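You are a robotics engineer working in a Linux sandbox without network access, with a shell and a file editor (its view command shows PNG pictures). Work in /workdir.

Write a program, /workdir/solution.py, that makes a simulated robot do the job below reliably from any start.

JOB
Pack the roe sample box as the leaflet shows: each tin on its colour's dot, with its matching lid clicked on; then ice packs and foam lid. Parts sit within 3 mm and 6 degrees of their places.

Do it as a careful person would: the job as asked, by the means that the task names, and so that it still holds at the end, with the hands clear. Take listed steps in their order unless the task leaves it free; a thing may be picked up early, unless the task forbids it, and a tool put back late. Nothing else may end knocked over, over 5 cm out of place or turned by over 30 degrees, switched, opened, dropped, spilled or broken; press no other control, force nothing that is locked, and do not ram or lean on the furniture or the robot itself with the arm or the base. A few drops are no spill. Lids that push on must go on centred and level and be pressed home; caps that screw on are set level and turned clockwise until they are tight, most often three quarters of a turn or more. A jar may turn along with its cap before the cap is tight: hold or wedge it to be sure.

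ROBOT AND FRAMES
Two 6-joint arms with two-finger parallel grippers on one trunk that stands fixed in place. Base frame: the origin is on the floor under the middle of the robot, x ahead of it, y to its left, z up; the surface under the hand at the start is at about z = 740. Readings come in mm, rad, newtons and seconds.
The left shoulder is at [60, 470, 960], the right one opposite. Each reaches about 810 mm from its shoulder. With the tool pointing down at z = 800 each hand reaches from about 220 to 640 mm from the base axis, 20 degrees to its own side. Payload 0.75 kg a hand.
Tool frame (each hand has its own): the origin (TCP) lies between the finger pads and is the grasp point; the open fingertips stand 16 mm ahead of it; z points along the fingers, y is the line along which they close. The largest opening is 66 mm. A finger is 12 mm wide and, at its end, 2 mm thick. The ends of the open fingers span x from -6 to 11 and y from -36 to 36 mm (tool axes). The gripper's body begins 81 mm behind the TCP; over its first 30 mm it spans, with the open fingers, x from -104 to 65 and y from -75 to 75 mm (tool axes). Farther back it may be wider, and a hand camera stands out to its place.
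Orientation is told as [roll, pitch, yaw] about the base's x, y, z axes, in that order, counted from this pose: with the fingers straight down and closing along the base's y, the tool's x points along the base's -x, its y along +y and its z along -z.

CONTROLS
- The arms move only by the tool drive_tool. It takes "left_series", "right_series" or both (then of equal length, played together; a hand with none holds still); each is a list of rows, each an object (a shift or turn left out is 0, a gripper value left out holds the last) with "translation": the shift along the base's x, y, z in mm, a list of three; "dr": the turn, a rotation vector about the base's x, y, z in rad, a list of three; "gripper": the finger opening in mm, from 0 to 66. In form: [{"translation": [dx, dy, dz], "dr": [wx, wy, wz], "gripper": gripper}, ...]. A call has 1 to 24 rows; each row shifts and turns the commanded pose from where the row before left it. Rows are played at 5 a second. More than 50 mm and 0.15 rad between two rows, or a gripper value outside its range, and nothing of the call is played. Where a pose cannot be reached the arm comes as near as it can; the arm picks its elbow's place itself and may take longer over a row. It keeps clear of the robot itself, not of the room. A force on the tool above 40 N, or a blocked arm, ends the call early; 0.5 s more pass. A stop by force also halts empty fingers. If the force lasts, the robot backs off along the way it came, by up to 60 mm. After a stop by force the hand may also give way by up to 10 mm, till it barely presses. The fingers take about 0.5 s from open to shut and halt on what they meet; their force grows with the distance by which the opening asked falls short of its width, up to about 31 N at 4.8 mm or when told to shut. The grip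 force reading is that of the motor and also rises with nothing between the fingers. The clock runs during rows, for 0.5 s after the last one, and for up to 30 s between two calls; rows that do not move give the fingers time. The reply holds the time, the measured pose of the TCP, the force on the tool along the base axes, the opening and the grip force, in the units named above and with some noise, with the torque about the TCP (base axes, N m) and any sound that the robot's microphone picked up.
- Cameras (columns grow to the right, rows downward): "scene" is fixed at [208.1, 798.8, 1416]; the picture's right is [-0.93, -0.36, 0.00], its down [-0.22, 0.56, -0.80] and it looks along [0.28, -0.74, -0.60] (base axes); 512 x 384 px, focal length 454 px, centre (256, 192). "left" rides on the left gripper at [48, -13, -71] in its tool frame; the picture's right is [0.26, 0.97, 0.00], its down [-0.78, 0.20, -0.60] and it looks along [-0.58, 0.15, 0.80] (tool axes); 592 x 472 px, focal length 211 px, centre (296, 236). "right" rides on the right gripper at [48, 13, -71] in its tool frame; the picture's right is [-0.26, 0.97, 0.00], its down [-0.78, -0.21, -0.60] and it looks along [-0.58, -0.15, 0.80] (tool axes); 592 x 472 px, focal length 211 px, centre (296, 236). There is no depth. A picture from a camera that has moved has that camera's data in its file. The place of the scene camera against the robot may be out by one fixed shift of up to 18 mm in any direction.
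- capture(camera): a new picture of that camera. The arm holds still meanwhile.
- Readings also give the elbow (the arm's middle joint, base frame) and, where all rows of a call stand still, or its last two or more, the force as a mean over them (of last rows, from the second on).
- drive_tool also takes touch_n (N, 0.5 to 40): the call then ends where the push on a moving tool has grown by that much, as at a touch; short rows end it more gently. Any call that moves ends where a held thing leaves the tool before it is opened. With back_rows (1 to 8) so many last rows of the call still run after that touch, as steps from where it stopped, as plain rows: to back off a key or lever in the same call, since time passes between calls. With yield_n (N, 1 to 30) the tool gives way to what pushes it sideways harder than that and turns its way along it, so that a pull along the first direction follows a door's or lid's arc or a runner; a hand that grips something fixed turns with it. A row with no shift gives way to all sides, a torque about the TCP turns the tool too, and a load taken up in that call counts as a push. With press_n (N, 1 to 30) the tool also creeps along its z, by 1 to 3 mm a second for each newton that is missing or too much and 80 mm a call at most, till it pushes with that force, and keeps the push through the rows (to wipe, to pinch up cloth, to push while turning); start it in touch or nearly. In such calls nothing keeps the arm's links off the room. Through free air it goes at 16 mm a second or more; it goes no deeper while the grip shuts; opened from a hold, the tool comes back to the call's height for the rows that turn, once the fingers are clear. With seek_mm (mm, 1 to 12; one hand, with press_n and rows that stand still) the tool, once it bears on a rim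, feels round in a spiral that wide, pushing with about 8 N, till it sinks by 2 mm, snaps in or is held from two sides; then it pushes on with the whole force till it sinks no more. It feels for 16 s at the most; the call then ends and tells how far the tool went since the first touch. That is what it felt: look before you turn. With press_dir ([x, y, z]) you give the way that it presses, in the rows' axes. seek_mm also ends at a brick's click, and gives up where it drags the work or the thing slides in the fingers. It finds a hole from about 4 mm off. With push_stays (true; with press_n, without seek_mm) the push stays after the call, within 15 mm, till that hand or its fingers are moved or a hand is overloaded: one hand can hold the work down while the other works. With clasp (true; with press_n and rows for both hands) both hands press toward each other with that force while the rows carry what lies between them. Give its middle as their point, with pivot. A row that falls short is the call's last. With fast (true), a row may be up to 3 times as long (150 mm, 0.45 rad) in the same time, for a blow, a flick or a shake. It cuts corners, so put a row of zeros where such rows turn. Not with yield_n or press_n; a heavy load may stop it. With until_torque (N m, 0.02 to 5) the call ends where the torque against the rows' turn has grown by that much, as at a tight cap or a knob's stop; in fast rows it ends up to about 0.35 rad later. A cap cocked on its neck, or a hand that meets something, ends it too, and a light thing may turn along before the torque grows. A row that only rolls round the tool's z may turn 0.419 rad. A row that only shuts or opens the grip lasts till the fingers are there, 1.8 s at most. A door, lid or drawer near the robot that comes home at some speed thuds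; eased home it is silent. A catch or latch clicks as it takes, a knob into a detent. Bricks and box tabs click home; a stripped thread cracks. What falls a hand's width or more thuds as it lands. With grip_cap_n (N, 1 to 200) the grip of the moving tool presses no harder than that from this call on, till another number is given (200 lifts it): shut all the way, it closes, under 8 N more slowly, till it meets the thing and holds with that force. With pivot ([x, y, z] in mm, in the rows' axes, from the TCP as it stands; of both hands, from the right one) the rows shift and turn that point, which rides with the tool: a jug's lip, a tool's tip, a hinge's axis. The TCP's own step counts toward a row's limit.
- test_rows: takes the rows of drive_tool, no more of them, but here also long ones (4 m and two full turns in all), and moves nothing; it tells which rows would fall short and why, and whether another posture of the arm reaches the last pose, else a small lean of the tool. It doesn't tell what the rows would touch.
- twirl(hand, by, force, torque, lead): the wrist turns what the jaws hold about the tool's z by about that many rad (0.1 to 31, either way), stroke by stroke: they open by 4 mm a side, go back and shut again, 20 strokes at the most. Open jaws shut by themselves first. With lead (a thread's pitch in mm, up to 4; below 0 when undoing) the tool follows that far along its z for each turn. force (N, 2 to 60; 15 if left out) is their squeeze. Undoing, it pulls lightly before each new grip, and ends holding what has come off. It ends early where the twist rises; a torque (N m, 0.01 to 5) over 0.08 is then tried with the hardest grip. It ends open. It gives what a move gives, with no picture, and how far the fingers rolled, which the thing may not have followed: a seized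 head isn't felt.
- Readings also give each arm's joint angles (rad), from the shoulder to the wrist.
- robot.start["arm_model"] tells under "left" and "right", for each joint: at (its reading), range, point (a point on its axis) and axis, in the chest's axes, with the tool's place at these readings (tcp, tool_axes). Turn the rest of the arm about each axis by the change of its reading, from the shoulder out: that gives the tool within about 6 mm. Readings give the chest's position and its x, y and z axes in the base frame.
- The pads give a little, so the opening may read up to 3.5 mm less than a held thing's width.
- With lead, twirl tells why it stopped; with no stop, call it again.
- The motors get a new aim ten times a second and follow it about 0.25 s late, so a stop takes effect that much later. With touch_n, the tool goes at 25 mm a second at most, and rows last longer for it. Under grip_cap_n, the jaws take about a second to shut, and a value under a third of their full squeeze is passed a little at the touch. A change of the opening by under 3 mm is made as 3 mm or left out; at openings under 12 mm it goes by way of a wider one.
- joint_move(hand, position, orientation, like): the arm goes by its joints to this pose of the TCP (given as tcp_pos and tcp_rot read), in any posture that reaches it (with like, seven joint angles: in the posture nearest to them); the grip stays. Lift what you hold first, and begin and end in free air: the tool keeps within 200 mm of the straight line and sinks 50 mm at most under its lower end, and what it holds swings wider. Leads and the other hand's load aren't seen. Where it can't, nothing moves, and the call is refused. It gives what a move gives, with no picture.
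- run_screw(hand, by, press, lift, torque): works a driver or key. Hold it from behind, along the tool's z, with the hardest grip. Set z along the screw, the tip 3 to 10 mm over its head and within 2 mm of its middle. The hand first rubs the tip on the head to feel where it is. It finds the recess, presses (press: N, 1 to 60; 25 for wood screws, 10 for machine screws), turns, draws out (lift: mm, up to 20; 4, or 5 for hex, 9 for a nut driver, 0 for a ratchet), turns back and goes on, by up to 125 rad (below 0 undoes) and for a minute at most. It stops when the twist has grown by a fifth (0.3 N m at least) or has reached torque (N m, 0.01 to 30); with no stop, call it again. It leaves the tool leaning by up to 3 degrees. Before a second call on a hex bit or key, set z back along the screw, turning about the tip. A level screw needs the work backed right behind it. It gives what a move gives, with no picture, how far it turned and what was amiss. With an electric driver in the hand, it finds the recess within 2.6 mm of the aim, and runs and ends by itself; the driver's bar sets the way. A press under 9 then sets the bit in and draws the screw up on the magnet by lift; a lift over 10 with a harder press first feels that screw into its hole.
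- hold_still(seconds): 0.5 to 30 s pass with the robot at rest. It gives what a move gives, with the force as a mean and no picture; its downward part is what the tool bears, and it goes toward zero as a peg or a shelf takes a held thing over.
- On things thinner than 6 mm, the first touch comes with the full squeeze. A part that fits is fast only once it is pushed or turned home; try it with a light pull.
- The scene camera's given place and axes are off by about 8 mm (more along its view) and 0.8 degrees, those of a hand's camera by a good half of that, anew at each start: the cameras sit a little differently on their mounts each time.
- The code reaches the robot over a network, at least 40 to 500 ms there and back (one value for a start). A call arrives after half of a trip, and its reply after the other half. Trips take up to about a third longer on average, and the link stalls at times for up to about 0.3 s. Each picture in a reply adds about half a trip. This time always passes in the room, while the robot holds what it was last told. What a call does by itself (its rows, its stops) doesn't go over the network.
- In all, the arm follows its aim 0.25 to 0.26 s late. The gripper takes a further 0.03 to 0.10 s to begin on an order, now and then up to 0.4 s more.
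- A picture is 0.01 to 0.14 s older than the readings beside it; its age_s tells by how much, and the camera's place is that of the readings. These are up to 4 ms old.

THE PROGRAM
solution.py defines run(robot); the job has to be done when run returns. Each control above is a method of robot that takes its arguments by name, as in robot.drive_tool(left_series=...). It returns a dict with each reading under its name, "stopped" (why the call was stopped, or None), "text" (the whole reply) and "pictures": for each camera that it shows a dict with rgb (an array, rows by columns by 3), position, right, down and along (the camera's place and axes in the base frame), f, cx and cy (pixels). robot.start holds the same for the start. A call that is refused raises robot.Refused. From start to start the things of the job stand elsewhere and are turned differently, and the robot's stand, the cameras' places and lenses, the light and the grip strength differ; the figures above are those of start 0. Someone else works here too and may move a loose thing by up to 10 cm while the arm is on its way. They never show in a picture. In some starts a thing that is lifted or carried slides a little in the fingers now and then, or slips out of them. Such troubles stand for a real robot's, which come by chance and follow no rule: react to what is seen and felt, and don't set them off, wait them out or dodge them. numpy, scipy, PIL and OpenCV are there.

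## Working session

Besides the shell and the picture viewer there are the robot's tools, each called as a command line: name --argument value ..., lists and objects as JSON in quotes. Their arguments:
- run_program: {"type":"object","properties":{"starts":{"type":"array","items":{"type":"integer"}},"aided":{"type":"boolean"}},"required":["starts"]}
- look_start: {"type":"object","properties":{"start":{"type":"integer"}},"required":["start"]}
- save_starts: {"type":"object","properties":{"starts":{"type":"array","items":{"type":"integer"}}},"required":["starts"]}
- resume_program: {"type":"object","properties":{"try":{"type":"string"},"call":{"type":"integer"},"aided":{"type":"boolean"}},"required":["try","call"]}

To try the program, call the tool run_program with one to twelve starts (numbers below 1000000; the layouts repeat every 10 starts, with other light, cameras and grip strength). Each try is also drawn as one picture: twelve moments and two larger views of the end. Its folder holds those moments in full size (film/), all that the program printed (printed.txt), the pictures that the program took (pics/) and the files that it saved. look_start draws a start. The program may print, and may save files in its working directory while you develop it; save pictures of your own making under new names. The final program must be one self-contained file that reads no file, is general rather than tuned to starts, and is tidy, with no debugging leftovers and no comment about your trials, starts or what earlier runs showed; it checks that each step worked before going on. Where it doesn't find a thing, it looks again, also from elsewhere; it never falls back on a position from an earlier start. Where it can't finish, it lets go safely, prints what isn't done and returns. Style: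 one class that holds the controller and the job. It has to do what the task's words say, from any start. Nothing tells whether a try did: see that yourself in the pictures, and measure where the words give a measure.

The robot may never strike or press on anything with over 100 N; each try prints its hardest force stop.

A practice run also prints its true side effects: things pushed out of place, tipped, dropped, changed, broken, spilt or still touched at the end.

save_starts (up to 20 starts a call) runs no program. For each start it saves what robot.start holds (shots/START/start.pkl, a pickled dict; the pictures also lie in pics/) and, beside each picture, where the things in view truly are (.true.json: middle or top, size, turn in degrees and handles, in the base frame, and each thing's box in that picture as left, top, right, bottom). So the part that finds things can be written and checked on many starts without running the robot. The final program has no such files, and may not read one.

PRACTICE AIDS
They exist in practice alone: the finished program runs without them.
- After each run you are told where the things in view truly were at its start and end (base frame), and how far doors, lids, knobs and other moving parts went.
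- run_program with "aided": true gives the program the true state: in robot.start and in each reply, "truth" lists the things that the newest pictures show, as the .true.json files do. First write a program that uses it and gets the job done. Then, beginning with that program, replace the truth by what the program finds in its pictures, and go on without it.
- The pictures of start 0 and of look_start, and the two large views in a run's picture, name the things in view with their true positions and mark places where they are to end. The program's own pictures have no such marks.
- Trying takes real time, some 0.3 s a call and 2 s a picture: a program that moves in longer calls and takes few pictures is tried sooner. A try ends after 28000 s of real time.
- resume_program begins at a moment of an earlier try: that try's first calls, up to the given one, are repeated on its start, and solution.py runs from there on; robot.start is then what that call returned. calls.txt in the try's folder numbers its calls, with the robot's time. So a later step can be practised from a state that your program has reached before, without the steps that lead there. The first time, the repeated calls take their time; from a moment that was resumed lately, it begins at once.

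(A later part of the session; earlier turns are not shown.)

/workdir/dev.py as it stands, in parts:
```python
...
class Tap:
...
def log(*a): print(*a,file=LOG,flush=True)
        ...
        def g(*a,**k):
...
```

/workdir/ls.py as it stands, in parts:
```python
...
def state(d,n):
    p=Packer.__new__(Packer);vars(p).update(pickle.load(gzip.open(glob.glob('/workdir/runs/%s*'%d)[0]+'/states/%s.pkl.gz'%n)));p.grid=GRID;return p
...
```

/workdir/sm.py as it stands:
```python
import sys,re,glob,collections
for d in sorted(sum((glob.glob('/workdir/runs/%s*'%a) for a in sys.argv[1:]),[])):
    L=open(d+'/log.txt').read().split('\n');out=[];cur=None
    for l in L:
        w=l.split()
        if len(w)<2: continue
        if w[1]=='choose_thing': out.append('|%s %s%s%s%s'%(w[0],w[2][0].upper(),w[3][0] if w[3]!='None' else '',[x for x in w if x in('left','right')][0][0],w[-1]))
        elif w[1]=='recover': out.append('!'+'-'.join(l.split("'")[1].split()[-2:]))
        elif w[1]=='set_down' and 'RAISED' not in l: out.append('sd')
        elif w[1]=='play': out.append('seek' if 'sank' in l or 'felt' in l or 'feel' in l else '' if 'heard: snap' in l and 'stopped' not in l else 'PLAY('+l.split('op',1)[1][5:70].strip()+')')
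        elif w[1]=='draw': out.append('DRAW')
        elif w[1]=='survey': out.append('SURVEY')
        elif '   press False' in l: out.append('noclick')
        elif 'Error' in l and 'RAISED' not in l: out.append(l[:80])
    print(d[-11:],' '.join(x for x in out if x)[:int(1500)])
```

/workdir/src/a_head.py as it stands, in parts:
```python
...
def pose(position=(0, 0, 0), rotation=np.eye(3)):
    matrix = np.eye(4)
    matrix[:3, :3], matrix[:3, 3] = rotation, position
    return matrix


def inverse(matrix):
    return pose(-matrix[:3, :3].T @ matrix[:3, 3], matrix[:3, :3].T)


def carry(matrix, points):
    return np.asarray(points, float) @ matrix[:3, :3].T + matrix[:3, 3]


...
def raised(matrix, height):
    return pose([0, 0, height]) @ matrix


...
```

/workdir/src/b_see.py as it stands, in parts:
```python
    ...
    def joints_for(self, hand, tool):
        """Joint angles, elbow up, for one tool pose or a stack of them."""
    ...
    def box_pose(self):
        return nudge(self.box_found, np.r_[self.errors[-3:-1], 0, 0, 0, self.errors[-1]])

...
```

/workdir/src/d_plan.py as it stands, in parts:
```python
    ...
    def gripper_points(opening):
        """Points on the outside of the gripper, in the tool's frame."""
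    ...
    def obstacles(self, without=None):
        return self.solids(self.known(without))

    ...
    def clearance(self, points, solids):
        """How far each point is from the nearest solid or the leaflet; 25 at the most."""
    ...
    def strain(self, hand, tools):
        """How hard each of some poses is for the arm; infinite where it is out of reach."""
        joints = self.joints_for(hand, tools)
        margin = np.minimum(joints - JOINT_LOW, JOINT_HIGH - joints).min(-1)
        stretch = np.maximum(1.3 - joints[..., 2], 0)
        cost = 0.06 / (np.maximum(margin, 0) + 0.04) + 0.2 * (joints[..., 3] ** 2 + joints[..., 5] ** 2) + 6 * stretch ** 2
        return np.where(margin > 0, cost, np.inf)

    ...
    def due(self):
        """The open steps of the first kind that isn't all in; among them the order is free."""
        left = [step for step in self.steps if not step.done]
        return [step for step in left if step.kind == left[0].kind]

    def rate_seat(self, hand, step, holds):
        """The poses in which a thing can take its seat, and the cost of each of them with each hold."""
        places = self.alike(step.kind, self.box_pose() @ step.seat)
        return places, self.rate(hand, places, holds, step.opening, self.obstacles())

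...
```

```bash
cd /workdir && cp keep/solution_final_a.py solution.py && python3 sm.py 051 && awk '$1>=130 && $1<=330' runs/051_start5892/log.txt | grep -v "learn\|detour\|approach\|look_round" | cut -c1-175 | grep -n "align\|sink\|insert\|recover\|choose_thing\|play\|sight_seated" | cut -d: -f2- | head -150
```

```text
1_start5892 SURVEY |77 Tol20 |106 Tol35 |135 Tbl45 !the-fingers |153 Tbl45 |182 Tyl15 sd |203 Tyr15 |234 Tyl15 sd |255 Tyr25 |287 Tbl15 sd |309 Tbr20 |339 Lol25 |376 Lbr40 |416 Lol40 |454 Lbl30 |494 Lyl15 sd |515 Lyr15 |556 Lyl15 sd |579 Lyr25 |618 Pr15 |650 Pl30 sd |676 Pl25 sd |699 Pl25 sd |720 Pl25 |752 Cr40
051_start92 SURVEY |77 Tol20 seek |107 Tol35 seek !go-in |162 Tbl45 seek |193 Tyl15 !been-seen |206 Tyl15 sd |227 Tyr15 |256 Tyl15 sd |278 Tyr25 |310 Tbl15 sd |332 Tbr20 seek |365 Lol25 |403 Lbr35 |442 Lol40 |482 Lbl30 |519 Lyl15 sd |540 Lyr15 |577 Lyl15 sd |601 Lyr25 |640 Pr15 |672 Pl30 |704 Cr40
130   align True box 0.92/218 cont 0.57/12 held 0.90/82 rel(rad,tan,z) [-0.1 -0.2 15.8] lean 0.5 yaw 60.1 inhand [15.9 -0.1 32. ] est-true [-1.6  0.1  0.8]
131   sink [-0.  -0.2 -0.4 -0.5  0.3 -0.1] F[-3.  3.  3.] op44.5  
132   sink [ 0.3  0.2  1.  -0.4  0.2 -0. ] F[-13.  12.   7.] op44.5  
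132   insert True
135   sight_seated box 0.89/240 top 0.94/73 [-0.   0.4  0.2 -0.1 -0.   0. ] est-true [0.2 0.2 0.2]
135   choose_thing tin black [699. 247.] left cost 7.0 tilt 45
146 insert tin [ 0. 35.] left
147 insert RAISED RuntimeError('it slipped out of the fingers')
147 recover RuntimeError('it slipped out of the fingers')
153   choose_thing tin black [697. 240.] left cost 7.0 tilt 45
163 insert tin [ 0. 35.] left
166   align True box 0.93/230 cont 1.00/33 held 0.82/119 rel(rad,tan,z) [ 1.  -9.5 44.6] lean 1.9 yaw 45.5 inhand [16.5 -0.2 29.5] est-true [-1.   0.8  0.6]
168   align True box 0.90/217 cont 1.00/27 held 0.88/129 rel(rad,tan,z) [  5.7 -11.2  45.3] lean 0.6 yaw 44.7 inhand [16.6 -0.3 29.4] est-true [-0.   0.2  0.3]
169   sink [ 0.5 -1.8  3.5 -0.9 -0.1 -0.4] F[ 20. -21.  -6.] op44.5  
170   sink [-1.6  0.4 -2.3 -0.8  0.  -0.4] F[ 21. -22.  -8.] op44.5  
171   sink [ 0.4  1.4  3.1 -0.8 -0.  -0.4] F[ 4. -5. -5.] op44.5  
172   align True box 0.94/205 cont 0.83/30 held 0.80/118 rel(rad,tan,z) [ 0.5 -1.5 26. ] lean 0.7 yaw 44.7 inhand [16.5 -0.2 29.5] est-true [ 0.3 -0.3 -0. ]
173   sink [ 1.4 -1.   8.9 -1.3 -0.6 -0.3] F[-5.  5. -1.] op44.5  
174   sink [ 2.2 -3.5 10.5 -2.  -1.3 -0.4] F[ 5. -6.  1.] op44.5  
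175   sink [-0.8  0.8 -2.1 -1.9 -1.2 -0.3] F[ 8. -9. -0.] op44.5  
176   align True box 0.93/169 cont 0.93/43 held 0.86/126 rel(rad,tan,z) [-1.3 -0.  10.8] lean 2.2 yaw 44.7 inhand [16.5 -0.3 29.5] est-true [ 0.  -1.  -0.2]
177   sink [-1.   1.   1.5 -1.9 -1.  -0.3] F[-15.  14.   6.] op44.5  
178   sink [ 0.8 -0.7  1.4 -2.1 -1.2 -0. ] F[-7.  7.  6.] op44.5  
178   insert True
182   sight_seated box 0.89/187 top 0.90/70 [ 0.7  0.4 -0.5 -0.1 -0.   0. ] est-true [ 0.4 -0.6 -0.5]
182   choose_thing tin yellow [532. 285.] left cost 12.8 tilt 15
198   sink [-2.2  4.5 -3.6  0.5  0.3  0.1] F[-4. 12.  4.] op44.5  
199   sink [ 1.1 -2.   1.5 -0.1 -0.   0.2] F[-5. 12.  6.] op44.5  
200   sink [ 1.9 -3.6  5.  -0.4 -0.1 -0. ] F[-1.  2. 10.] op44.5  
203   choose_thing tin yellow [317.  -4.] right cost 1.8 tilt 15
216 insert tin [ 70. -35.] right
219   align True box 0.90/245 cont 0.89/48 held 0.86/81 rel(rad,tan,z) [ 5.4 16.5 61.5] lean 0.2 yaw -75.2 inhand [ 8.   0.  36.1] est-true [-0.1 -0.   1.5]
221   align True box 0.86/199 cont 0.92/59 held 0.79/75 rel(rad,tan,z) [ 4.   9.3 41.1] lean 0.4 yaw -74.7 inhand [ 7.6 -0.1 36.5] est-true [ 0.5 -0.4  1.1]
222   sink [-0.6 -0.6  0.6  0.1 -0.6  0.3] F[1. 2. 4.] op44.5  
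223   sink [ 0.6  0.3  0.8  0.3 -0.6  0.3] F[0. 2. 4.] op44.5  
224   sink [ 0.2  0.  -1.4  0.2 -0.6  0.3] F[ 0. -0.  4.] op44.5  
225   align True box 0.80/145 cont 1.00/34 held 0.86/81 rel(rad,tan,z) [ 1.7  3.3 21.4] lean 0.4 yaw -74.7 inhand [ 8.   0.1 36.3] est-true [-0.4 -0.5  1.4]
226   sink [-1.8 -0.7 -1.6  0.3  0.   0.3] F[4. 2. 3.] op44.5  
227   sink [-0.8 -2.  -1.2  0.1  0.3  0.3] F[-8. -6.  3.] op44.5  
228   sink [-1.3 -1.1 -1.1 -0.   0.3  0.3] F[-12. -10.   2.] op44.5  
229   align True box 0.81/125 cont 0.96/22 held 0.86/81 rel(rad,tan,z) [-1.3  0.1 11.9] lean 0.6 yaw -74.8 inhand [ 7.9  0.3 36.3] est-true [0.3 0.1 0.9]
230   sink [-0.8  0.1  2.   0.5  0.4  0.3] F[-9. -6.  3.] op44.5  
231   sink [ 0.6  0.4  1.1  0.5  0.3 -0. ] F[-8. -7.  6.] op44.5  
231   insert True
234   sight_seated box 0.81/199 top 0.86/67 [-0.1  0.5  0.8 -0.1 -0.2 -0. ] est-true [-0.1 -0.1  0.8]
234   choose_thing tin yellow [444. 178.] left cost 12.8 tilt 15
250   sink [-2.2  0.9 -1.4 -0.1  0.3  0. ] F[-0.  1.  5.] op44.8  
251   sink [-2.4  1.1  1.6 -0.   0.2 -0.1] F[-6.  7. 10.] op44.8  
252   sink [ 2.1 -4.6  5.4 -0.7 -0.  -0.3] F[-8.  9. 17.] op44.8  
255   choose_thing tin yellow [327.  65.] right cost 2.6 tilt 25
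268 insert tin [70. 35.] right
271   align True box 0.91/160 cont 0.75/77 held 0.82/75 rel(rad,tan,z) [ 6.3 17.9 60.8] lean 0.5 yaw -59.2 inhand [12.8  0.2 33.5] est-true [-0.1  0.3  0.8]
273   align True box 0.86/126 cont 0.79/63 held 0.71/68 rel(rad,tan,z) [ 3.3  8.3 41.4] lean 0.1 yaw -60.1 inhand [12.8  0.3 33.4] est-true [-0.8 -0.1  1.4]
274   sink [-2.1 -0.7  0.6  0.1 -0.  -0.1] F[2. 2. 3.] op44.5  
275   sink [-1.5 -0.9 -1.3  0.1  0.1 -0.2] F[-2. -1.  2.] op44.5  
276   sink [-1.6 -2.2 -2.8 -0.4  0.4 -0.2] F[-13. -10.   2.] op44.5  
277   align True box 0.79/98 cont 0.96/44 held 0.80/72 rel(rad,tan,z) [-0.2  2.  20.1] lean 0.2 yaw -60.2 inhand [12.7  0.3 33.8] est-true [ 0.1 -0.3  1.1]
278   sink [ 1.1  1.   0.5  0.  -0.2 -0.2] F[-15.  -9.   2.] op44.5  
279   sink [ 1.6  0.7  1.2  0.2 -0.4 -0.2] F[3. 5. 2.] op44.5  
280   sink [-0.7  0.5 -1.2  0.2 -0.4 -0.2] F[4. 4. 1.] op44.5  
281   align True box 0.76/75 cont 0.85/29 held 0.81/74 rel(rad,tan,z) [ 0.3  0.8 11.8] lean 0.3 yaw -60.1 inhand [12.8  0.3 33.8] est-true [ 0.2 -0.   0.8]
282   sink [ 1.2  0.5  6.1  0.4 -0.7 -0.2] F[-3. -2.  6.] op44.5  
283   sink [ 0.4 -0.4 -2.8  0.3 -0.5 -0.2] F[2. 2. 4.] op44.5  
284   sink [ 0.1 -0.1  1.1  0.3 -0.6 -0. ] F[1. 2. 4.] op44.5  
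284   insert True
287   sight_seated box 0.89/108 top 0.96/75 [ 0.  -0.9  0.3 -0.2  0.1  0. ] est-true [-0.3  0.3  0.3]
287   choose_thing tin black [463. 374.] left cost 13.0 tilt 15
304   sink [-0.9  1.9 -1.8  0.5  0.3  0.2] F[-0.  2.  4.] op44.5  
305   sink [-0.9  1.5  1.2  0.5  0.3  0.3] F[-6.  9.  7.] op44.5  
306   sink [ 1.1 -2.2  4.9  0.   0.2  0.4] F[-8. 12. 11.] op44.5  
309   choose_thing tin black [321. -12.] right cost 2.9 tilt 20
321 insert tin [  0. -35.] right
324   align True box 0.89/205 cont 0.77/93 held 0.89/84 rel(rad,tan,z) [ 3.8 -7.9 59.2] lean 1.1 yaw -74.8 inhand [ 5.9  0.1 35.9] est-true [-0.9 -0.5  0.2]
326   align True box 0.80/155 cont 0.77/92 held 0.88/83 rel(rad,tan,z) [  3.5 -10.   41. ] lean 0.3 yaw -74.7 inhand [ 6.1  0.1 35.9] est-true [-0.7 -0.3  0. ]
327   sink [ 3.5  0.9  4.6  0.7 -0.2  0.1] F[2. 3. 4.] op44.8  
328   sink [-1.6  0.3 -2.1  0.5  0.   0.3] F[5. 5. 1.] op44.8  
329   sink [-0.1 -0.3  2.1  0.5 -0.1  0.2] F[-4. -4.  3.] op44.8  
330   align True box 0.74/107 cont 0.90/106 held 0.91/86 rel(rad,tan,z) [ 0.8 -3.3 24.9] lean 0.6 yaw -74.8 inhand [ 6.2  0.1 35.9] est-true [-1.2 -0.1 -0.1]
```

```bash
cd /workdir && awk '$1>=648 && $1<=752' runs/051_start5892/log.txt | grep -v "learn\|look_round\|sink" | cut -c1-175 | head -70; cat src/d_plan.py
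```

```text
650   sight_seated box 0.83/25 top 0.94/73 [-0.2 -0.1 -0.7  0.2 -0.  -0.1] est-true [ 1.4 -0.8 -0.7]
650 pick 
650   choose_thing pack None [ 400. -167.] left cost 10.8 tilt 30
650 approach left hold 30 op 44 cost 10.8
664   lower True [-1.3  1.8 -3.4 -0.5 -0.1  0. ] F[-6. 10.  5.] op44.0  
665   pick held [-20.4   0.   61.1] op 19.2
665 set_down 
665   choose_spot [675. 500.]
676 pick 
676   choose_thing pack None [677. 500.] left cost 4.6 tilt 25
676 approach left hold 25 op 44 cost 4.6
687   lower True [ 1.5 -0.  -0.9  0.2 -0.7  0.4] F[ 4. -0.  4.] op44.0  
688   pick held [12.2 -0.  40.5] op 19.2
688 set_down 
688   choose_spot [355. -60.]
699 pick 
699   choose_thing pack None [355. -62.] left cost 4.5 tilt 25
699 approach left hold 25 op 44 cost 4.5
710   lower True [-1.6  1.  -2.3 -0.8 -0.1 -0.2] F[ 1. -2.  4.] op44.0  
711   pick held [10.9  0.  42.3] op 19.2
711 set_down 
711   choose_spot [365. -55.]
720 pick 
720   choose_thing pack None [366. -57.] left cost 4.5 tilt 25
720 approach left hold 25 op 44 cost 4.5
731   lower True [-0.9  0.5 -1.5 -0.5 -0.1 -0.1] F[-1.  1.  5.] op44.0  
732   pick held [12.6  0.  42.8] op 19.2
732 insert pack [-122.    0.] left
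735   align True box 0.77/41 cont 0.86/139 held 0.89/70 rel(rad,tan,z) [  5.8 -14.3  59.3] lean 0.8 yaw 0.4 inhand [12.6  0.2 43.9] est-true [ 0.5 -0.6 -0.7]
737   align True box 0.68/25 cont 0.85/125 held 0.85/67 rel(rad,tan,z) [  1.3 -10.   40.3] lean 0.8 yaw -0.1 inhand [12.6  0.1 43.3] est-true [-1.1 -0.5 -0.7]
741   align True box 0.77/17 cont 0.95/104 held 0.91/72 rel(rad,tan,z) [-1.2 -1.9 19.8] lean 0.9 yaw -0.1 inhand [12.6  0.2 43.3] est-true [-0.8 -0.8 -0.2]
745   align True box 0.81/21 cont 0.91/86 held 0.93/74 rel(rad,tan,z) [ 1.2  0.3 13.7] lean 1.0 yaw 0.0 inhand [12.6  0.4 43.3] est-true [-0.6  0.4 -0.3]
748   enter_seat True lean 0.5
749   align True box 0.90/18 cont 0.67/43 held 0.86/71 rel(rad,tan,z) [-0.8  0.3 -0.4] lean 0.1 yaw 0.1 inhand [12.2  0.2 43.4] est-true [ 0.3  0.7 -1.4]
749   insert True
752   sight_seated box 0.71/30 top 0.97/76 [ 0.1 -0.3 -1.  -0.5 -0.   0.2] est-true [-0.6 -0.1 -1. ]
752 pick 
752   choose_thing cover None [ 483. -494.] right cost 4.6 tilt 40

    # ------------------------------------------------------------------ planning

    @staticmethod
    def gripper_points(opening):
        """Points on the outside of the gripper, in the tool's frame."""
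        points = []
        for back in (0, 6, 12, 18, 26, 40, 56, 72):
            inner, outer, thick = np.minimum([4.8 + 0.35 * back, 4.8 + 0.21 * back, 2.4 + 0.4 * back], [25, 20, 28])
            for side in (-1, 1):
                points += [(x * inner, side * (opening / 2 + 0.1 * back), TIP - back) for x in (-1, 1)]
                points += [(x * outer, side * (opening / 2 + thick), TIP - back) for x in (-1, 0, 1)]
        points += [(x, y, z) for x in (-25, 25) for y in range(-75, 76, 15) for z in (-72, -110)]
        points += [(x, y, z) for x, z in ((42, -68), (60, -68), (65, -88), (65, -111)) for y in (-24, -8, 8, 24)]
        points += [(x, y, z) for x, z in ((-60, -81), (-85, -81), (-104, -90), (-115, -115)) for y in (-24, 0, 24)]
        return np.array(points + [(x, y, -170) for x in (-35, 35) for y in (-35, 35)], float)

    @staticmethod
    def rim(kind):
        """Points round a thing's underside."""
        a, b, _ = SIZE[kind]
        edges = [ring(0, 0, 0, a, 12)] if kind in ROUND else [line(*corners(a, b, 0)[[k - 1, k]], 9) for k in range(4)]
        return np.vstack(edges)[:, :3]

    def hull(self, kind):
        """Points round a thing's underside and top."""
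        return np.vstack([self.rim(kind) + [0, 0, level] for level in (0, SIZE[kind][2])])

    def solids(self, things):
        """The plinth, the box and some things as upright solids: (pose, half length, half width, height, corner radius)."""
        box, (a, b, height) = self.box_pose(), SIZE["box"]
        solids = [PLINTH, (box, a, b, BOX_DECK, 0)]
        for side in (-1, 1):
            solids.append((box @ pose([side * (a - BOX_WALL / 2), 0, 0]), BOX_WALL / 2, b, height, 0))
            solids.append((box @ pose([0, side * (b - BOX_WALL / 2), 0]), a, BOX_WALL / 2, height, 0))
        for kind, place in things:
            solids.append((place, *SIZE[kind], SIZE[kind][0] if kind in ROUND else 0))
            if kind == "cover":
                solids.append((place, *HANDLE, 0))
        return solids

    def obstacles(self, without=None):
        return self.solids(self.known(without))

    def cells(self, points):
        """The cells of the grid under some points, as an index."""
        return tuple(np.clip(((points[:, :2] - self.grid[0, 0, :2]) / CELL).astype(int), 0, np.array(self.bare.shape) - 1).T)

    def clearance(self, points, solids):
        """How far each point is from the nearest solid or the leaflet; 25 at the most."""
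        sheet = self.leaflet[self.cells(points)]
        gaps = np.where(sheet > 0, np.minimum((points[:, 2] - TABLE - sheet) / LEAFLET_SLOPE, 25), 25)
        for place, a, b, height, radius in solids:
            near = (points[:, 2] < place[2, 3] + height + 25) & (abs(points[:, :2] - place[:2, 3]) < np.hypot(a, b) + 25).all(1)
            local = (points[near] - place[:3, 3]) @ place[:3, :3]
            over = abs(local[:, :2]) - [a - radius, b - radius]
            aside = np.linalg.norm(np.maximum(over, 0), axis=1) + np.minimum(over.max(1), 0) - radius
            above = local[:, 2] - height
            gap = np.hypot(np.maximum(aside, 0), np.maximum(above, 0)) + np.minimum(np.maximum(aside, above), 0)
            gaps[near] = np.minimum(gaps[near], gap)
        return gaps

    def strain(self, hand, tools):
        """How hard each of some poses is for the arm; infinite where it is out of reach."""
        joints = self.joints_for(hand, tools)
        margin = np.minimum(joints - JOINT_LOW, JOINT_HIGH - joints).min(-1)
        stretch = np.maximum(1.3 - joints[..., 2], 0)
        cost = 0.06 / (np.maximum(margin, 0) + 0.04) + 0.2 * (joints[..., 3] ** 2 + joints[..., 5] ** 2) + 6 * stretch ** 2
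        return np.where(margin > 0, cost, np.inf)

    def rate(self, hand, places, holds, opening, solids):
        """Cost of the tool's pose for each place of a thing (rows) and each hold on it (columns)."""
        tools = (places[:, None] @ holds[None]).reshape(-1, 4, 4)
        cost = np.maximum(self.strain(hand, tools), self.strain(hand, raised(tools, 85)))
        able = np.isfinite(cost)
        if able.any():
            points = self.gripper_points(opening) @ np.swapaxes(tools[able, :3, :3], 1, 2) + tools[able, None, :3, 3]
            gaps = self.clearance(points.reshape(-1, 3), solids).reshape(points.shape[:2]).min(1)
            free = (gaps > 0) & (points[..., 2].min(1) > TABLE)
            cost[able] += np.where(free, 10 / (np.maximum(gaps, 0) + 2), np.inf)
        return cost.reshape(len(places), len(holds))

    @staticmethod
    def alike(kind, place, free=False):
        """The poses in which a thing looks the same, or with free, those of any heading."""
        count = 24 if kind in ROUND or free else 2
        return np.array([place @ pose(rotation=turn("z", 2 * np.pi * k / count)) for k in range(count)])

    @staticmethod
    def holds(kind):
        """Ways to take a thing: the tool's poses on it before and after the grip has aligned it, and their costs."""
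        tilts = np.radians(np.r_[-55:-34:5, 35:56:5] if kind == FLAT else np.arange(0 if kind in ROUND else -45, 51, 5))
        best = np.pi / 4 if kind == FLAT else 0
        slides = (0, -20, 20, -40, 40) if kind == "pack" else (0,) if kind in ROUND else (0, -15, 15)
        sides = np.radians((0, -8, 8, -16, 16) if kind == "pack" else (0,))
        ways = [(tilt, slide, side) for tilt in tilts for slide in slides for side in sides]
        ways += [(np.radians(tilt), slide, 0) for tilt, slide in OVERTURNED if kind in ROUND]
        before = [pointing([slide, 0, GRASP[kind][0]], 0, tilt, side) for tilt, slide, side in ways]
        after = [pointing([slide, 0, GRASP[kind][0]], 0, tilt) for tilt, slide, _ in ways]
        costs = [2 * (abs(tilt) - best) ** 2 + abs(slide) / 12 + 40 * abs(side) for tilt, slide, side in ways]
        return np.array(before), np.array(after), np.array(costs)

    def due(self):
        """The open steps of the first kind that isn't all in; among them the order is free."""
        left = [step for step in self.steps if not step.done]
        return [step for step in left if step.kind == left[0].kind]

    def rate_seat(self, hand, step, holds):
        """The poses in which a thing can take its seat, and the cost of each of them with each hold."""
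        places = self.alike(step.kind, self.box_pose() @ step.seat)
        return places, self.rate(hand, places, holds, step.opening, self.obstacles())

    def seating(self, colour):
        """For each hand, the cost of seating a thing of the kind that is due with each hold."""
        steps = [step for step in self.due() if step.colour == colour]
        after = self.holds(steps[0].kind)[1]
        return {hand: np.min([self.rate_seat(hand, step, after)[1].min(0) for step in steps], 0) for hand in HANDS}

    def choose_grasp(self, kind, place, solids, seating, opening=None):
        """The best way to take a thing. For a change of grip on the way, a hold that leans a little reaches widest."""
        (before, after, costs), opening = self.holds(kind), opening or GRASP[kind][2]
        relay = self.relay_cost + 20 * (np.arccos(np.clip(-after[:, 2, 2], -1, 1)) - 0.35) ** 2
        places, best = self.alike(kind, place), Record(cost=np.inf, hand=None, direct=False)
        for hand in HANDS:
            total = self.rate(hand, places, before, opening, solids) + costs + np.minimum(seating[hand], relay)
            total += 40 * abs(places[:, 2, 1:2])
            which, way = np.unravel_index(total.argmin(), total.shape)
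            if total[which, way] < best.cost:
                best = Record(cost=total[which, way], hand=hand, place=places[which], hold=before[way],
                              opening=opening, draw=None, direct=seating[hand][way] < relay[way])
        return best

    def choose_draw(self, kind, place, solids, seating):
        """The best way to draw a thing with a fingertip to where it can be taken. A finger that leans far holds badly."""
        leans = np.radians(np.mgrid[-40:41:20, 15:61:5, -30:31:10].reshape(3, -1).T)
        best, room = Record(cost=np.inf), min(self.clearance(carry(place, self.rim(kind)), solids).min() - 0.1, 6)
        for start, veer in product(self.alike(kind, place), (0,) if kind in ROUND else (0, -0.12, 0.12, -0.3, 0.3)):
            tip, way = carry(start, DRAW[kind]), -start[:3, :3] @ turn("z", veer)[:, 0]
            holds = {hand: inverse(start) @ np.array([pointing(tip, self.bearing(hand, tip) + twist, tilt, side)
                                                      for twist, tilt, side in leans]) for hand in HANDS}
            costs = {hand: 0 for hand in HANDS}
            for length in range(0, 240, 20):
                end = pose(way * length) @ start
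                for hand in HANDS:
                    slant = 80 * np.maximum(0.8 + holds[hand][:, 2, 2], 0)
                    costs[hand] = np.maximum(costs[hand], 2 * self.rate(hand, end[None], holds[hand], 0, solids)[0] + slant)
                hand = min(HANDS, key=lambda one: costs[one].min())
                cost, rim = costs[hand].min() + length / 40, carry(end, self.rim(kind))
                if cost >= best.cost or self.clearance(rim, solids).min() < room or not self.table[self.cells(rim)].all():
                    break
                cost += self.choose_grasp(kind, end, solids, seating).cost
                if cost < best.cost:
                    best = Record(cost=cost, hand=hand, place=start, hold=holds[hand][costs[hand].argmin()], opening=0,
                                  draw=way * length)
        return best

    def free_spots(self, kind):
        """Points on the bare table, the roomiest of each small square, and how much room each leaves round a thing."""
        bare = cv2.morphologyEx(self.bare.astype(np.uint8), cv2.MORPH_CLOSE, np.ones((5, 5)))
        room = CELL * cv2.distanceTransform(bare & self.table, cv2.DIST_L2, 5)[::2, ::2].ravel()
        points = self.grid[::2, ::2].reshape(-1, 3) + [0, 0, TABLE]
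        grown = [(place, a + 50, b + 50, height, radius + 50) for place, a, b, height, radius in self.obstacles()]
        room = np.minimum(room, self.clearance(points, grown) + 50) - SIZE[kind][1]
        roomy = np.argsort(-room)[:(room > 14).sum()]
        best = roomy[np.unique(points[roomy, :2] // 20, axis=0, return_index=True)[1]]
        return points[best], room[best]

    def stance(self):
        """The held thing's pose on a spot of the table. An ice pack that was taken flat can only be stood on end."""
        if abs(self.held.pose[1, 2]) < 0.7:
            return np.eye(4)
        (length, _, height), end = SIZE["pack"], np.sign(self.held.pose[2, 0])
        return pose([-end * height / 2, 0, length], turn("y", end * np.pi / 2))

    def choose_spot(self):
        """A free spot on the table for the held thing, from which it can best go on to its seat; else where it came from."""
        held, solids, seating, stance = self.held, self.obstacles(), self.seating(self.held.colour), self.stance()
        (points, room), (_, after, hold_costs) = self.free_spots(held.kind), self.holds(held.kind)
        if not len(points):
            return held.origin @ stance

        def ease(hand, holds):
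            facing = np.array([pose(point, turn("z", self.bearing(hand, point))) for point in points])
            tools = (facing[:, None] @ holds).reshape(-1, 4, 4)
            return np.maximum(self.strain(hand, tools), self.strain(hand, raised(tools, 85))).reshape(len(points), -1)

        promise = ease(held.hand, self.alike(held.kind, np.eye(4)) @ stance @ inverse(held.pose)).min(1) + 60 / room
        onward = {hand: hold_costs + np.minimum(seating[hand], self.relay_cost * (1 + (hand == held.hand))) for hand in HANDS}
        promise += np.min([(ease(hand, stance @ after) + onward[hand]).min(1) for hand in HANDS], 0)
        best, tried, rim = (np.inf, held.origin @ stance), 0, self.rim(held.kind)
        for point in points[np.argsort(promise)[:100]]:
            places = self.alike(held.kind, pose(point), free=True) @ stance
            costs = self.rate(held.hand, places, inverse(held.pose)[None], GRASP[held.kind][2], solids)[:, 0]
            costs += [20 / gap if gap > 12 else np.inf for gap in (self.clearance(carry(p, rim), solids).min() for p in places)]
            for which in np.argsort(costs)[:1 if held.kind in ROUND else 8]:
                if costs[which] < best[0]:
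                    grasp = self.choose_grasp(held.kind, places[which], solids, seating)
                    onward = grasp.cost if grasp.direct or grasp.hand != held.hand else min(grasp.cost + self.relay_cost, 200)
                    best = min(best, (costs[which] + onward, places[which]), key=lambda one: one[0])
                    tried += 1
            if tried > 24 and best[0] < RELAY_COST or tried > 100:
                break
        return best[1]

    def viewpoint(self, hand, target, height, twist=0.0):
        """A pose from which the hand's camera has a point in its clear field, as steeply as it can; or None."""
        for tilt in np.radians(np.arange(0, 56, 5)):
            bearing = self.bearing(hand, target) + twist
            tool = pointing([0, 0, 0], bearing, tilt)
            ray = (tool @ self.mount[hand])[:3, :3] @ [0, -0.6, 1]
            tool[:3, 3] = target + ray * height / ray[2] - tool[:3, :3] @ self.mount[hand][:3, 3]
            gaps = self.clearance(carry(tool, self.gripper_points(WIDE)), self.obstacles())
            if self.strain(hand, tool) < 2.5 and gaps.min() > 20:
                return tool
        return None
```

```bash
cd /workdir && cat st.py ls.py && cp -r keep/src_050 keep/src_051 && export OMP_NUM_THREADS=1 && ls runs/051_start5892 | head -20
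```

```text
# st.py RUN: replay a recorded run, pickling the state at the start of each go
import sys,os,pickle,glob,types,cv2,gzip
def main(d):
    D=glob.glob('/workdir/runs/%s*'%d)[0];src=sorted(glob.glob('/workdir/keep/src_%s/*.py'%d[:3]));G={}
    exec(''.join(open(f).read() for f in src),G)
    class Replay:
        Refused=KeyError
        def __init__(s): s.f=open(D+'/calls.pkl','rb');s.start=pickle.load(s.f);s.n=0
        def __getattr__(s,name):
            def call(**k):
                n,kk,r=pickle.load(s.f);s.n+=1;assert n==name,(s.n,n,name)
                for p in r['pictures'].values(): p['rgb']=cv2.imdecode(p['rgb'],1)
                return r
            return call
    r=Replay();p=G['Packer'](r);g=p.go_on;os.makedirs(D+'/states',exist_ok=True)
    K='/workdir/keep/src_%s/'%d[:3]
    if os.path.exists(K+'slip.txt'):
        G['log']=lambda *a:None;exec(open(K+'slip.txt').read(),G);x=open(K+'x7.txt').read();exec(x[x.index('inject(p'):].split('\n')[0],G,{'p':p,'r':r})
    def go_on(go):
        if r.n: pickle.dump({k:v for k,v in vars(p).items() if k not in('robot','grid') and not isinstance(v,types.FunctionType)},gzip.open(D+'/states/%d.pkl.gz'%r.n,'wb',1))
        g(go)
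    p.go_on=go_on
    try: p.work()
    except EOFError: pass
    except Exception as e: print(repr(e))
    print(d,sorted(int(f.split('.')[0]) for f in os.listdir(D+'/states'))[-14:])
if __name__=='__main__':
    from multiprocessing import Pool
    Pool(2).map(main,sys.argv[1:],1)
from q6 import *
def state(d,n):
    p=Packer.__new__(Packer);vars(p).update(pickle.load(gzip.open(glob.glob('/workdir/runs/%s*'%d)[0]+'/states/%s.pkl.gz'%n)));p.grid=GRID;return p
def plan(p,name='v/a.png',extra=()):
    im=np.zeros(p.bare.shape+(3,),np.uint8);im[p.table]=(60,60,0);im[p.bare]=(110,110,20);im[p.leaflet>0]=np.c_[0*p.leaflet[p.leaflet>0],0*p.leaflet[p.leaflet>0],80+p.leaflet[p.leaflet>0]*.6]
    im[p.footprint('box',p.box_pose())]=200
    for k,P in p.known()+list(extra): im[p.footprint(k,P)]=(0,200,255)
    cv2.imwrite(name,cv2.resize(im[::-1,::-1],None,fx=1.6,fy=1.6))
calls.pkl
calls.txt
film
film.png
fits.pkl
log.txt
lost_153.pkl.gz
pics
printed.txt
solution.py
```

```bash
cd /workdir && export OMP_NUM_THREADS=1 && time python3 st.py 051_start5892 049_start92 2>&1 | tail -5
```

```text
051_start5892 [630, 649, 650, 665, 676, 688, 699, 711, 720, 732, 751, 752, 772, 790]
049_start92 [696, 709, 726, 733, 744, 762, 763, 776, 786, 797, 816, 817, 837, 855]
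real	1m56.205s
user	3m30.278s
sys	0m1.689s
```

```bash
cd /workdir && export OMP_NUM_THREADS=1 && cat > /tmp/e.py <<'E'
from ls import *
for run,n in (('051_start5892',665),('051_start5892',688),('051_start5892',711),('051_start5892',732),('049_start92',776),('049_start92',797)):
    p=state(run,n);h=p.held;step=p.due()[0]
    places,costs=p.rate_seat(h.hand,step,inverse(h.pose)[None])
    print(run,n,h.pose[:3,3].round(1),'tilt %.1f'%np.degrees(np.arccos(-h.pose[2,2])),costs.ravel(),'relay',p.relay_cost,'open',step.opening)
    for pl in places:
        T=pl@inverse(h.pose);pts=p.gripper_points(step.opening);g=p.clearance(carry(T,pts),p.obstacles())
        print('   strain',p.strain(h.hand,T).round(1),p.strain(h.hand,raised(T,85)).round(1),'joints',p.joints_for(h.hand,T).round(2),p.joints_for(h.hand,raised(T,85)).round(2),'gap %.1f'%g.min(),pts[g.argmin()],carry(inverse(p.box_pose()),carry(T,pts[g.argmin()])).round())
E
PYTHONPATH=/workdir:$PYTHONPATH python3 /tmp/e.py
```

```text
051_start5892 665 [-20.4   0.   61.1] tilt 31.0 [inf inf] relay 12.0 open 25.0
   strain 0.6 0.4 joints [-0.88  0.82  1.29  0.61  0.77 -1.28] [-0.88  0.68  1.24  0.52  0.93 -1.14] gap -0.3 [ 10.26  25.3  -10.  ] [-147.  -63.   59.]
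   strain inf inf joints [-0.55  1.36  0.2  -0.31  2.03  2.5 ] [-0.55  1.25  0.2  -0.33  2.14  2.46] gap -0.3 [ 10.26 -25.3  -10.  ] [-147.   63.   59.]
051_start5892 688 [12.2 -0.  40.5] tilt 25.7 [inf inf] relay 24.0 open 25.0
   strain 0.9 1.1 joints [-0.79  0.94  1.01  0.41  0.91 -1.01] [-0.79  0.83  0.94  0.36  1.08 -0.93] gap -0.3 [ 10.26  25.3  -10.  ] [-147.  -20.   60.]
   strain inf inf joints [-0.6   1.35  0.2  -0.27  1.95  2.47] [-0.6   1.23  0.2  -0.29  2.07  2.44] gap -0.3 [ 10.26 -25.3  -10.  ] [-147.   20.   60.]
051_start5892 711 [10.9  0.  42.3] tilt 25.7 [inf inf] relay 24.0 open 25.0
   strain 0.9 1.1 joints [-0.8   0.93  1.02  0.41  0.9  -1.02] [-0.8   0.82  0.95  0.36  1.08 -0.93] gap -0.3 [ 10.26  25.3  -10.  ] [-147.  -22.   61.]
   strain inf inf joints [-0.6   1.35  0.2  -0.27  1.96  2.47] [-0.6   1.23  0.2  -0.29  2.07  2.44] gap -0.3 [ 10.26 -25.3  -10.  ] [-147.   22.   61.]
051_start5892 732 [12.6  0.  42.8] tilt 25.7 [5.04  inf] relay 24.0 open 25.0
   strain 0.9 1.1 joints [-0.79  0.94  1.02  0.41  0.91 -1.01] [-0.79  0.82  0.94  0.36  1.09 -0.93] gap 0.6 [ 10.26  25.3  -10.  ] [-147.  -21.   63.]
   strain inf inf joints [-0.6   1.35  0.2  -0.27  1.96  2.47] [-0.6   1.23  0.2  -0.29  2.07  2.44] gap 0.6 [ 10.26 -25.3  -10.  ] [-147.   21.   63.]
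049_start92 776 [-20.1   0.   61.4] tilt 29.2 [inf inf] relay 12.0 open 25.0
   strain 0.5 0.4 joints [-0.86  0.82  1.27  0.55  0.79 -1.21] [-0.86  0.69  1.21  0.47  0.95 -1.09] gap -0.3 [ 10.26  25.3  -10.  ] [-147.  -61.   61.]
   strain inf inf joints [-0.56  1.36  0.2  -0.29  2.01  2.51] [-0.56  1.24  0.2  -0.31  2.12  2.47] gap -0.3 [ 10.26 -25.3  -10.  ] [-147.   61.   61.]
049_start92 797 [11.5 -0.  44.5] tilt 24.6 [3.66  inf] relay 24.0 open 25.0
   strain 1.0 1.2 joints [-0.79  0.94  1.    0.38  0.93 -0.98] [-0.79  0.83  0.92  0.34  1.11 -0.9 ] gap 2.1 [ 10.26  25.3  -10.  ] [-147.  -22.   64.]
   strain inf inf joints [-0.6   1.34  0.2  -0.26  1.95  2.48] [-0.6   1.22  0.2  -0.27  2.07  2.45] gap 2.1 [ 10.26 -25.3  -10.  ] [-147.   22.   64.]
```

```bash
cd /workdir && cat > /tmp/e.py <<'E'
import glob
for d in sorted(sum((glob.glob('/workdir/runs/%s*'%a) for a in ('031','044','048','049','051')),[])):
    L=[l.split() for l in open(d+'/log.txt')];cur=None;seq=[]
    for w in L:
        if len(w)<2: continue
        if w[1]=='choose_thing': cur=dict(n=w[0],kind=w[2],hand=[x for x in w if x in('left','right')][0],cost=float(w[w.index('cost')+1]),tilt=w[-1],ins=0,sd=0);seq.append(cur)
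        elif cur and w[1]=='insert': cur['ins']+=1
        elif cur and w[1]=='set_down' and 'RAISED' not in w: cur['sd']=int(w[0])
    for a,b in zip(seq,seq[1:]):
        if a['sd'] and not a['ins'] and (a['cost']<12 or a['hand']==b['hand']): print(d[-12:],a['n'],a['sd'],a['kind'],a['hand'],a['cost'],a['tilt'],'->',b['hand'],b['cost'])
E
python3 /tmp/e.py
```

```text
/031_start62 179 189 tin left 12.8 15 -> left 12.8
/031_start62 700 714 pack left 10.9 30 -> left 4.5
/031_start63 603 616 pack left 7.0 25 -> left 3.0
/031_start68 239 251 tin left 13.5 25 -> left 13.5
/031_start70 467 479 lid left 11.0 50 -> right 2.1
/031_start70 616 629 pack left 5.6 25 -> left 5.0
/044_start72 135 147 tin left 7.2 45 -> right 2.9
/044_start72 696 710 pack left 10.9 30 -> left 4.5
/044_start73 538 551 pack left 6.1 25 -> left 3.0
/044_start80 581 592 lid left 10.1 45 -> right 2.1
/044_start81 137 151 tin left 8.7 45 -> right 1.7
/044_start81 192 204 tin left 8.9 45 -> right 2.1
/048_start82 763 776 pack left 10.8 30 -> left 4.5
/048_start86 537 550 lid left 19.4 45 -> left 19.6
/048_start88 166 176 tin left 13.2 15 -> left 12.8
/048_start88 186 197 tin left 12.8 15 -> left 12.8
/048_start88 206 217 tin left 12.8 15 -> left 12.8
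/048_start88 275 287 tin left 13.5 25 -> left 12.8
/048_start88 297 309 tin left 12.8 20 -> left 12.7
/048_start88 319 330 tin left 12.7 20 -> left 12.7
/048_start88 339 349 tin left 12.7 20 -> left 12.7
/048_start88 358 369 tin left 12.7 20 -> left 12.8
/048_start88 378 388 tin left 12.8 20 -> left 12.8
/048_start88 397 407 tin left 12.8 20 -> left 12.8
/048_start88 416 427 tin left 12.8 20 -> left 12.7
/048_start88 436 447 tin left 12.7 20 -> left 12.7
/048_start88 456 467 tin left 12.7 20 -> left 12.7
/048_start88 476 488 tin left 12.7 20 -> left 12.8
/048_start90 274 286 tin left 8.6 45 -> right 2.2
049_start108 250 262 tin left 13.5 25 -> left 25.5
/049_start92 763 776 pack left 10.8 30 -> left 4.5
/049_start98 135 146 tin left 8.4 45 -> right 2.3
51_start5892 650 665 pack left 10.8 30 -> left 4.6
51_start5892 676 688 pack left 4.6 25 -> left 4.5
51_start5892 699 711 pack left 4.5 25 -> left 4.5
```

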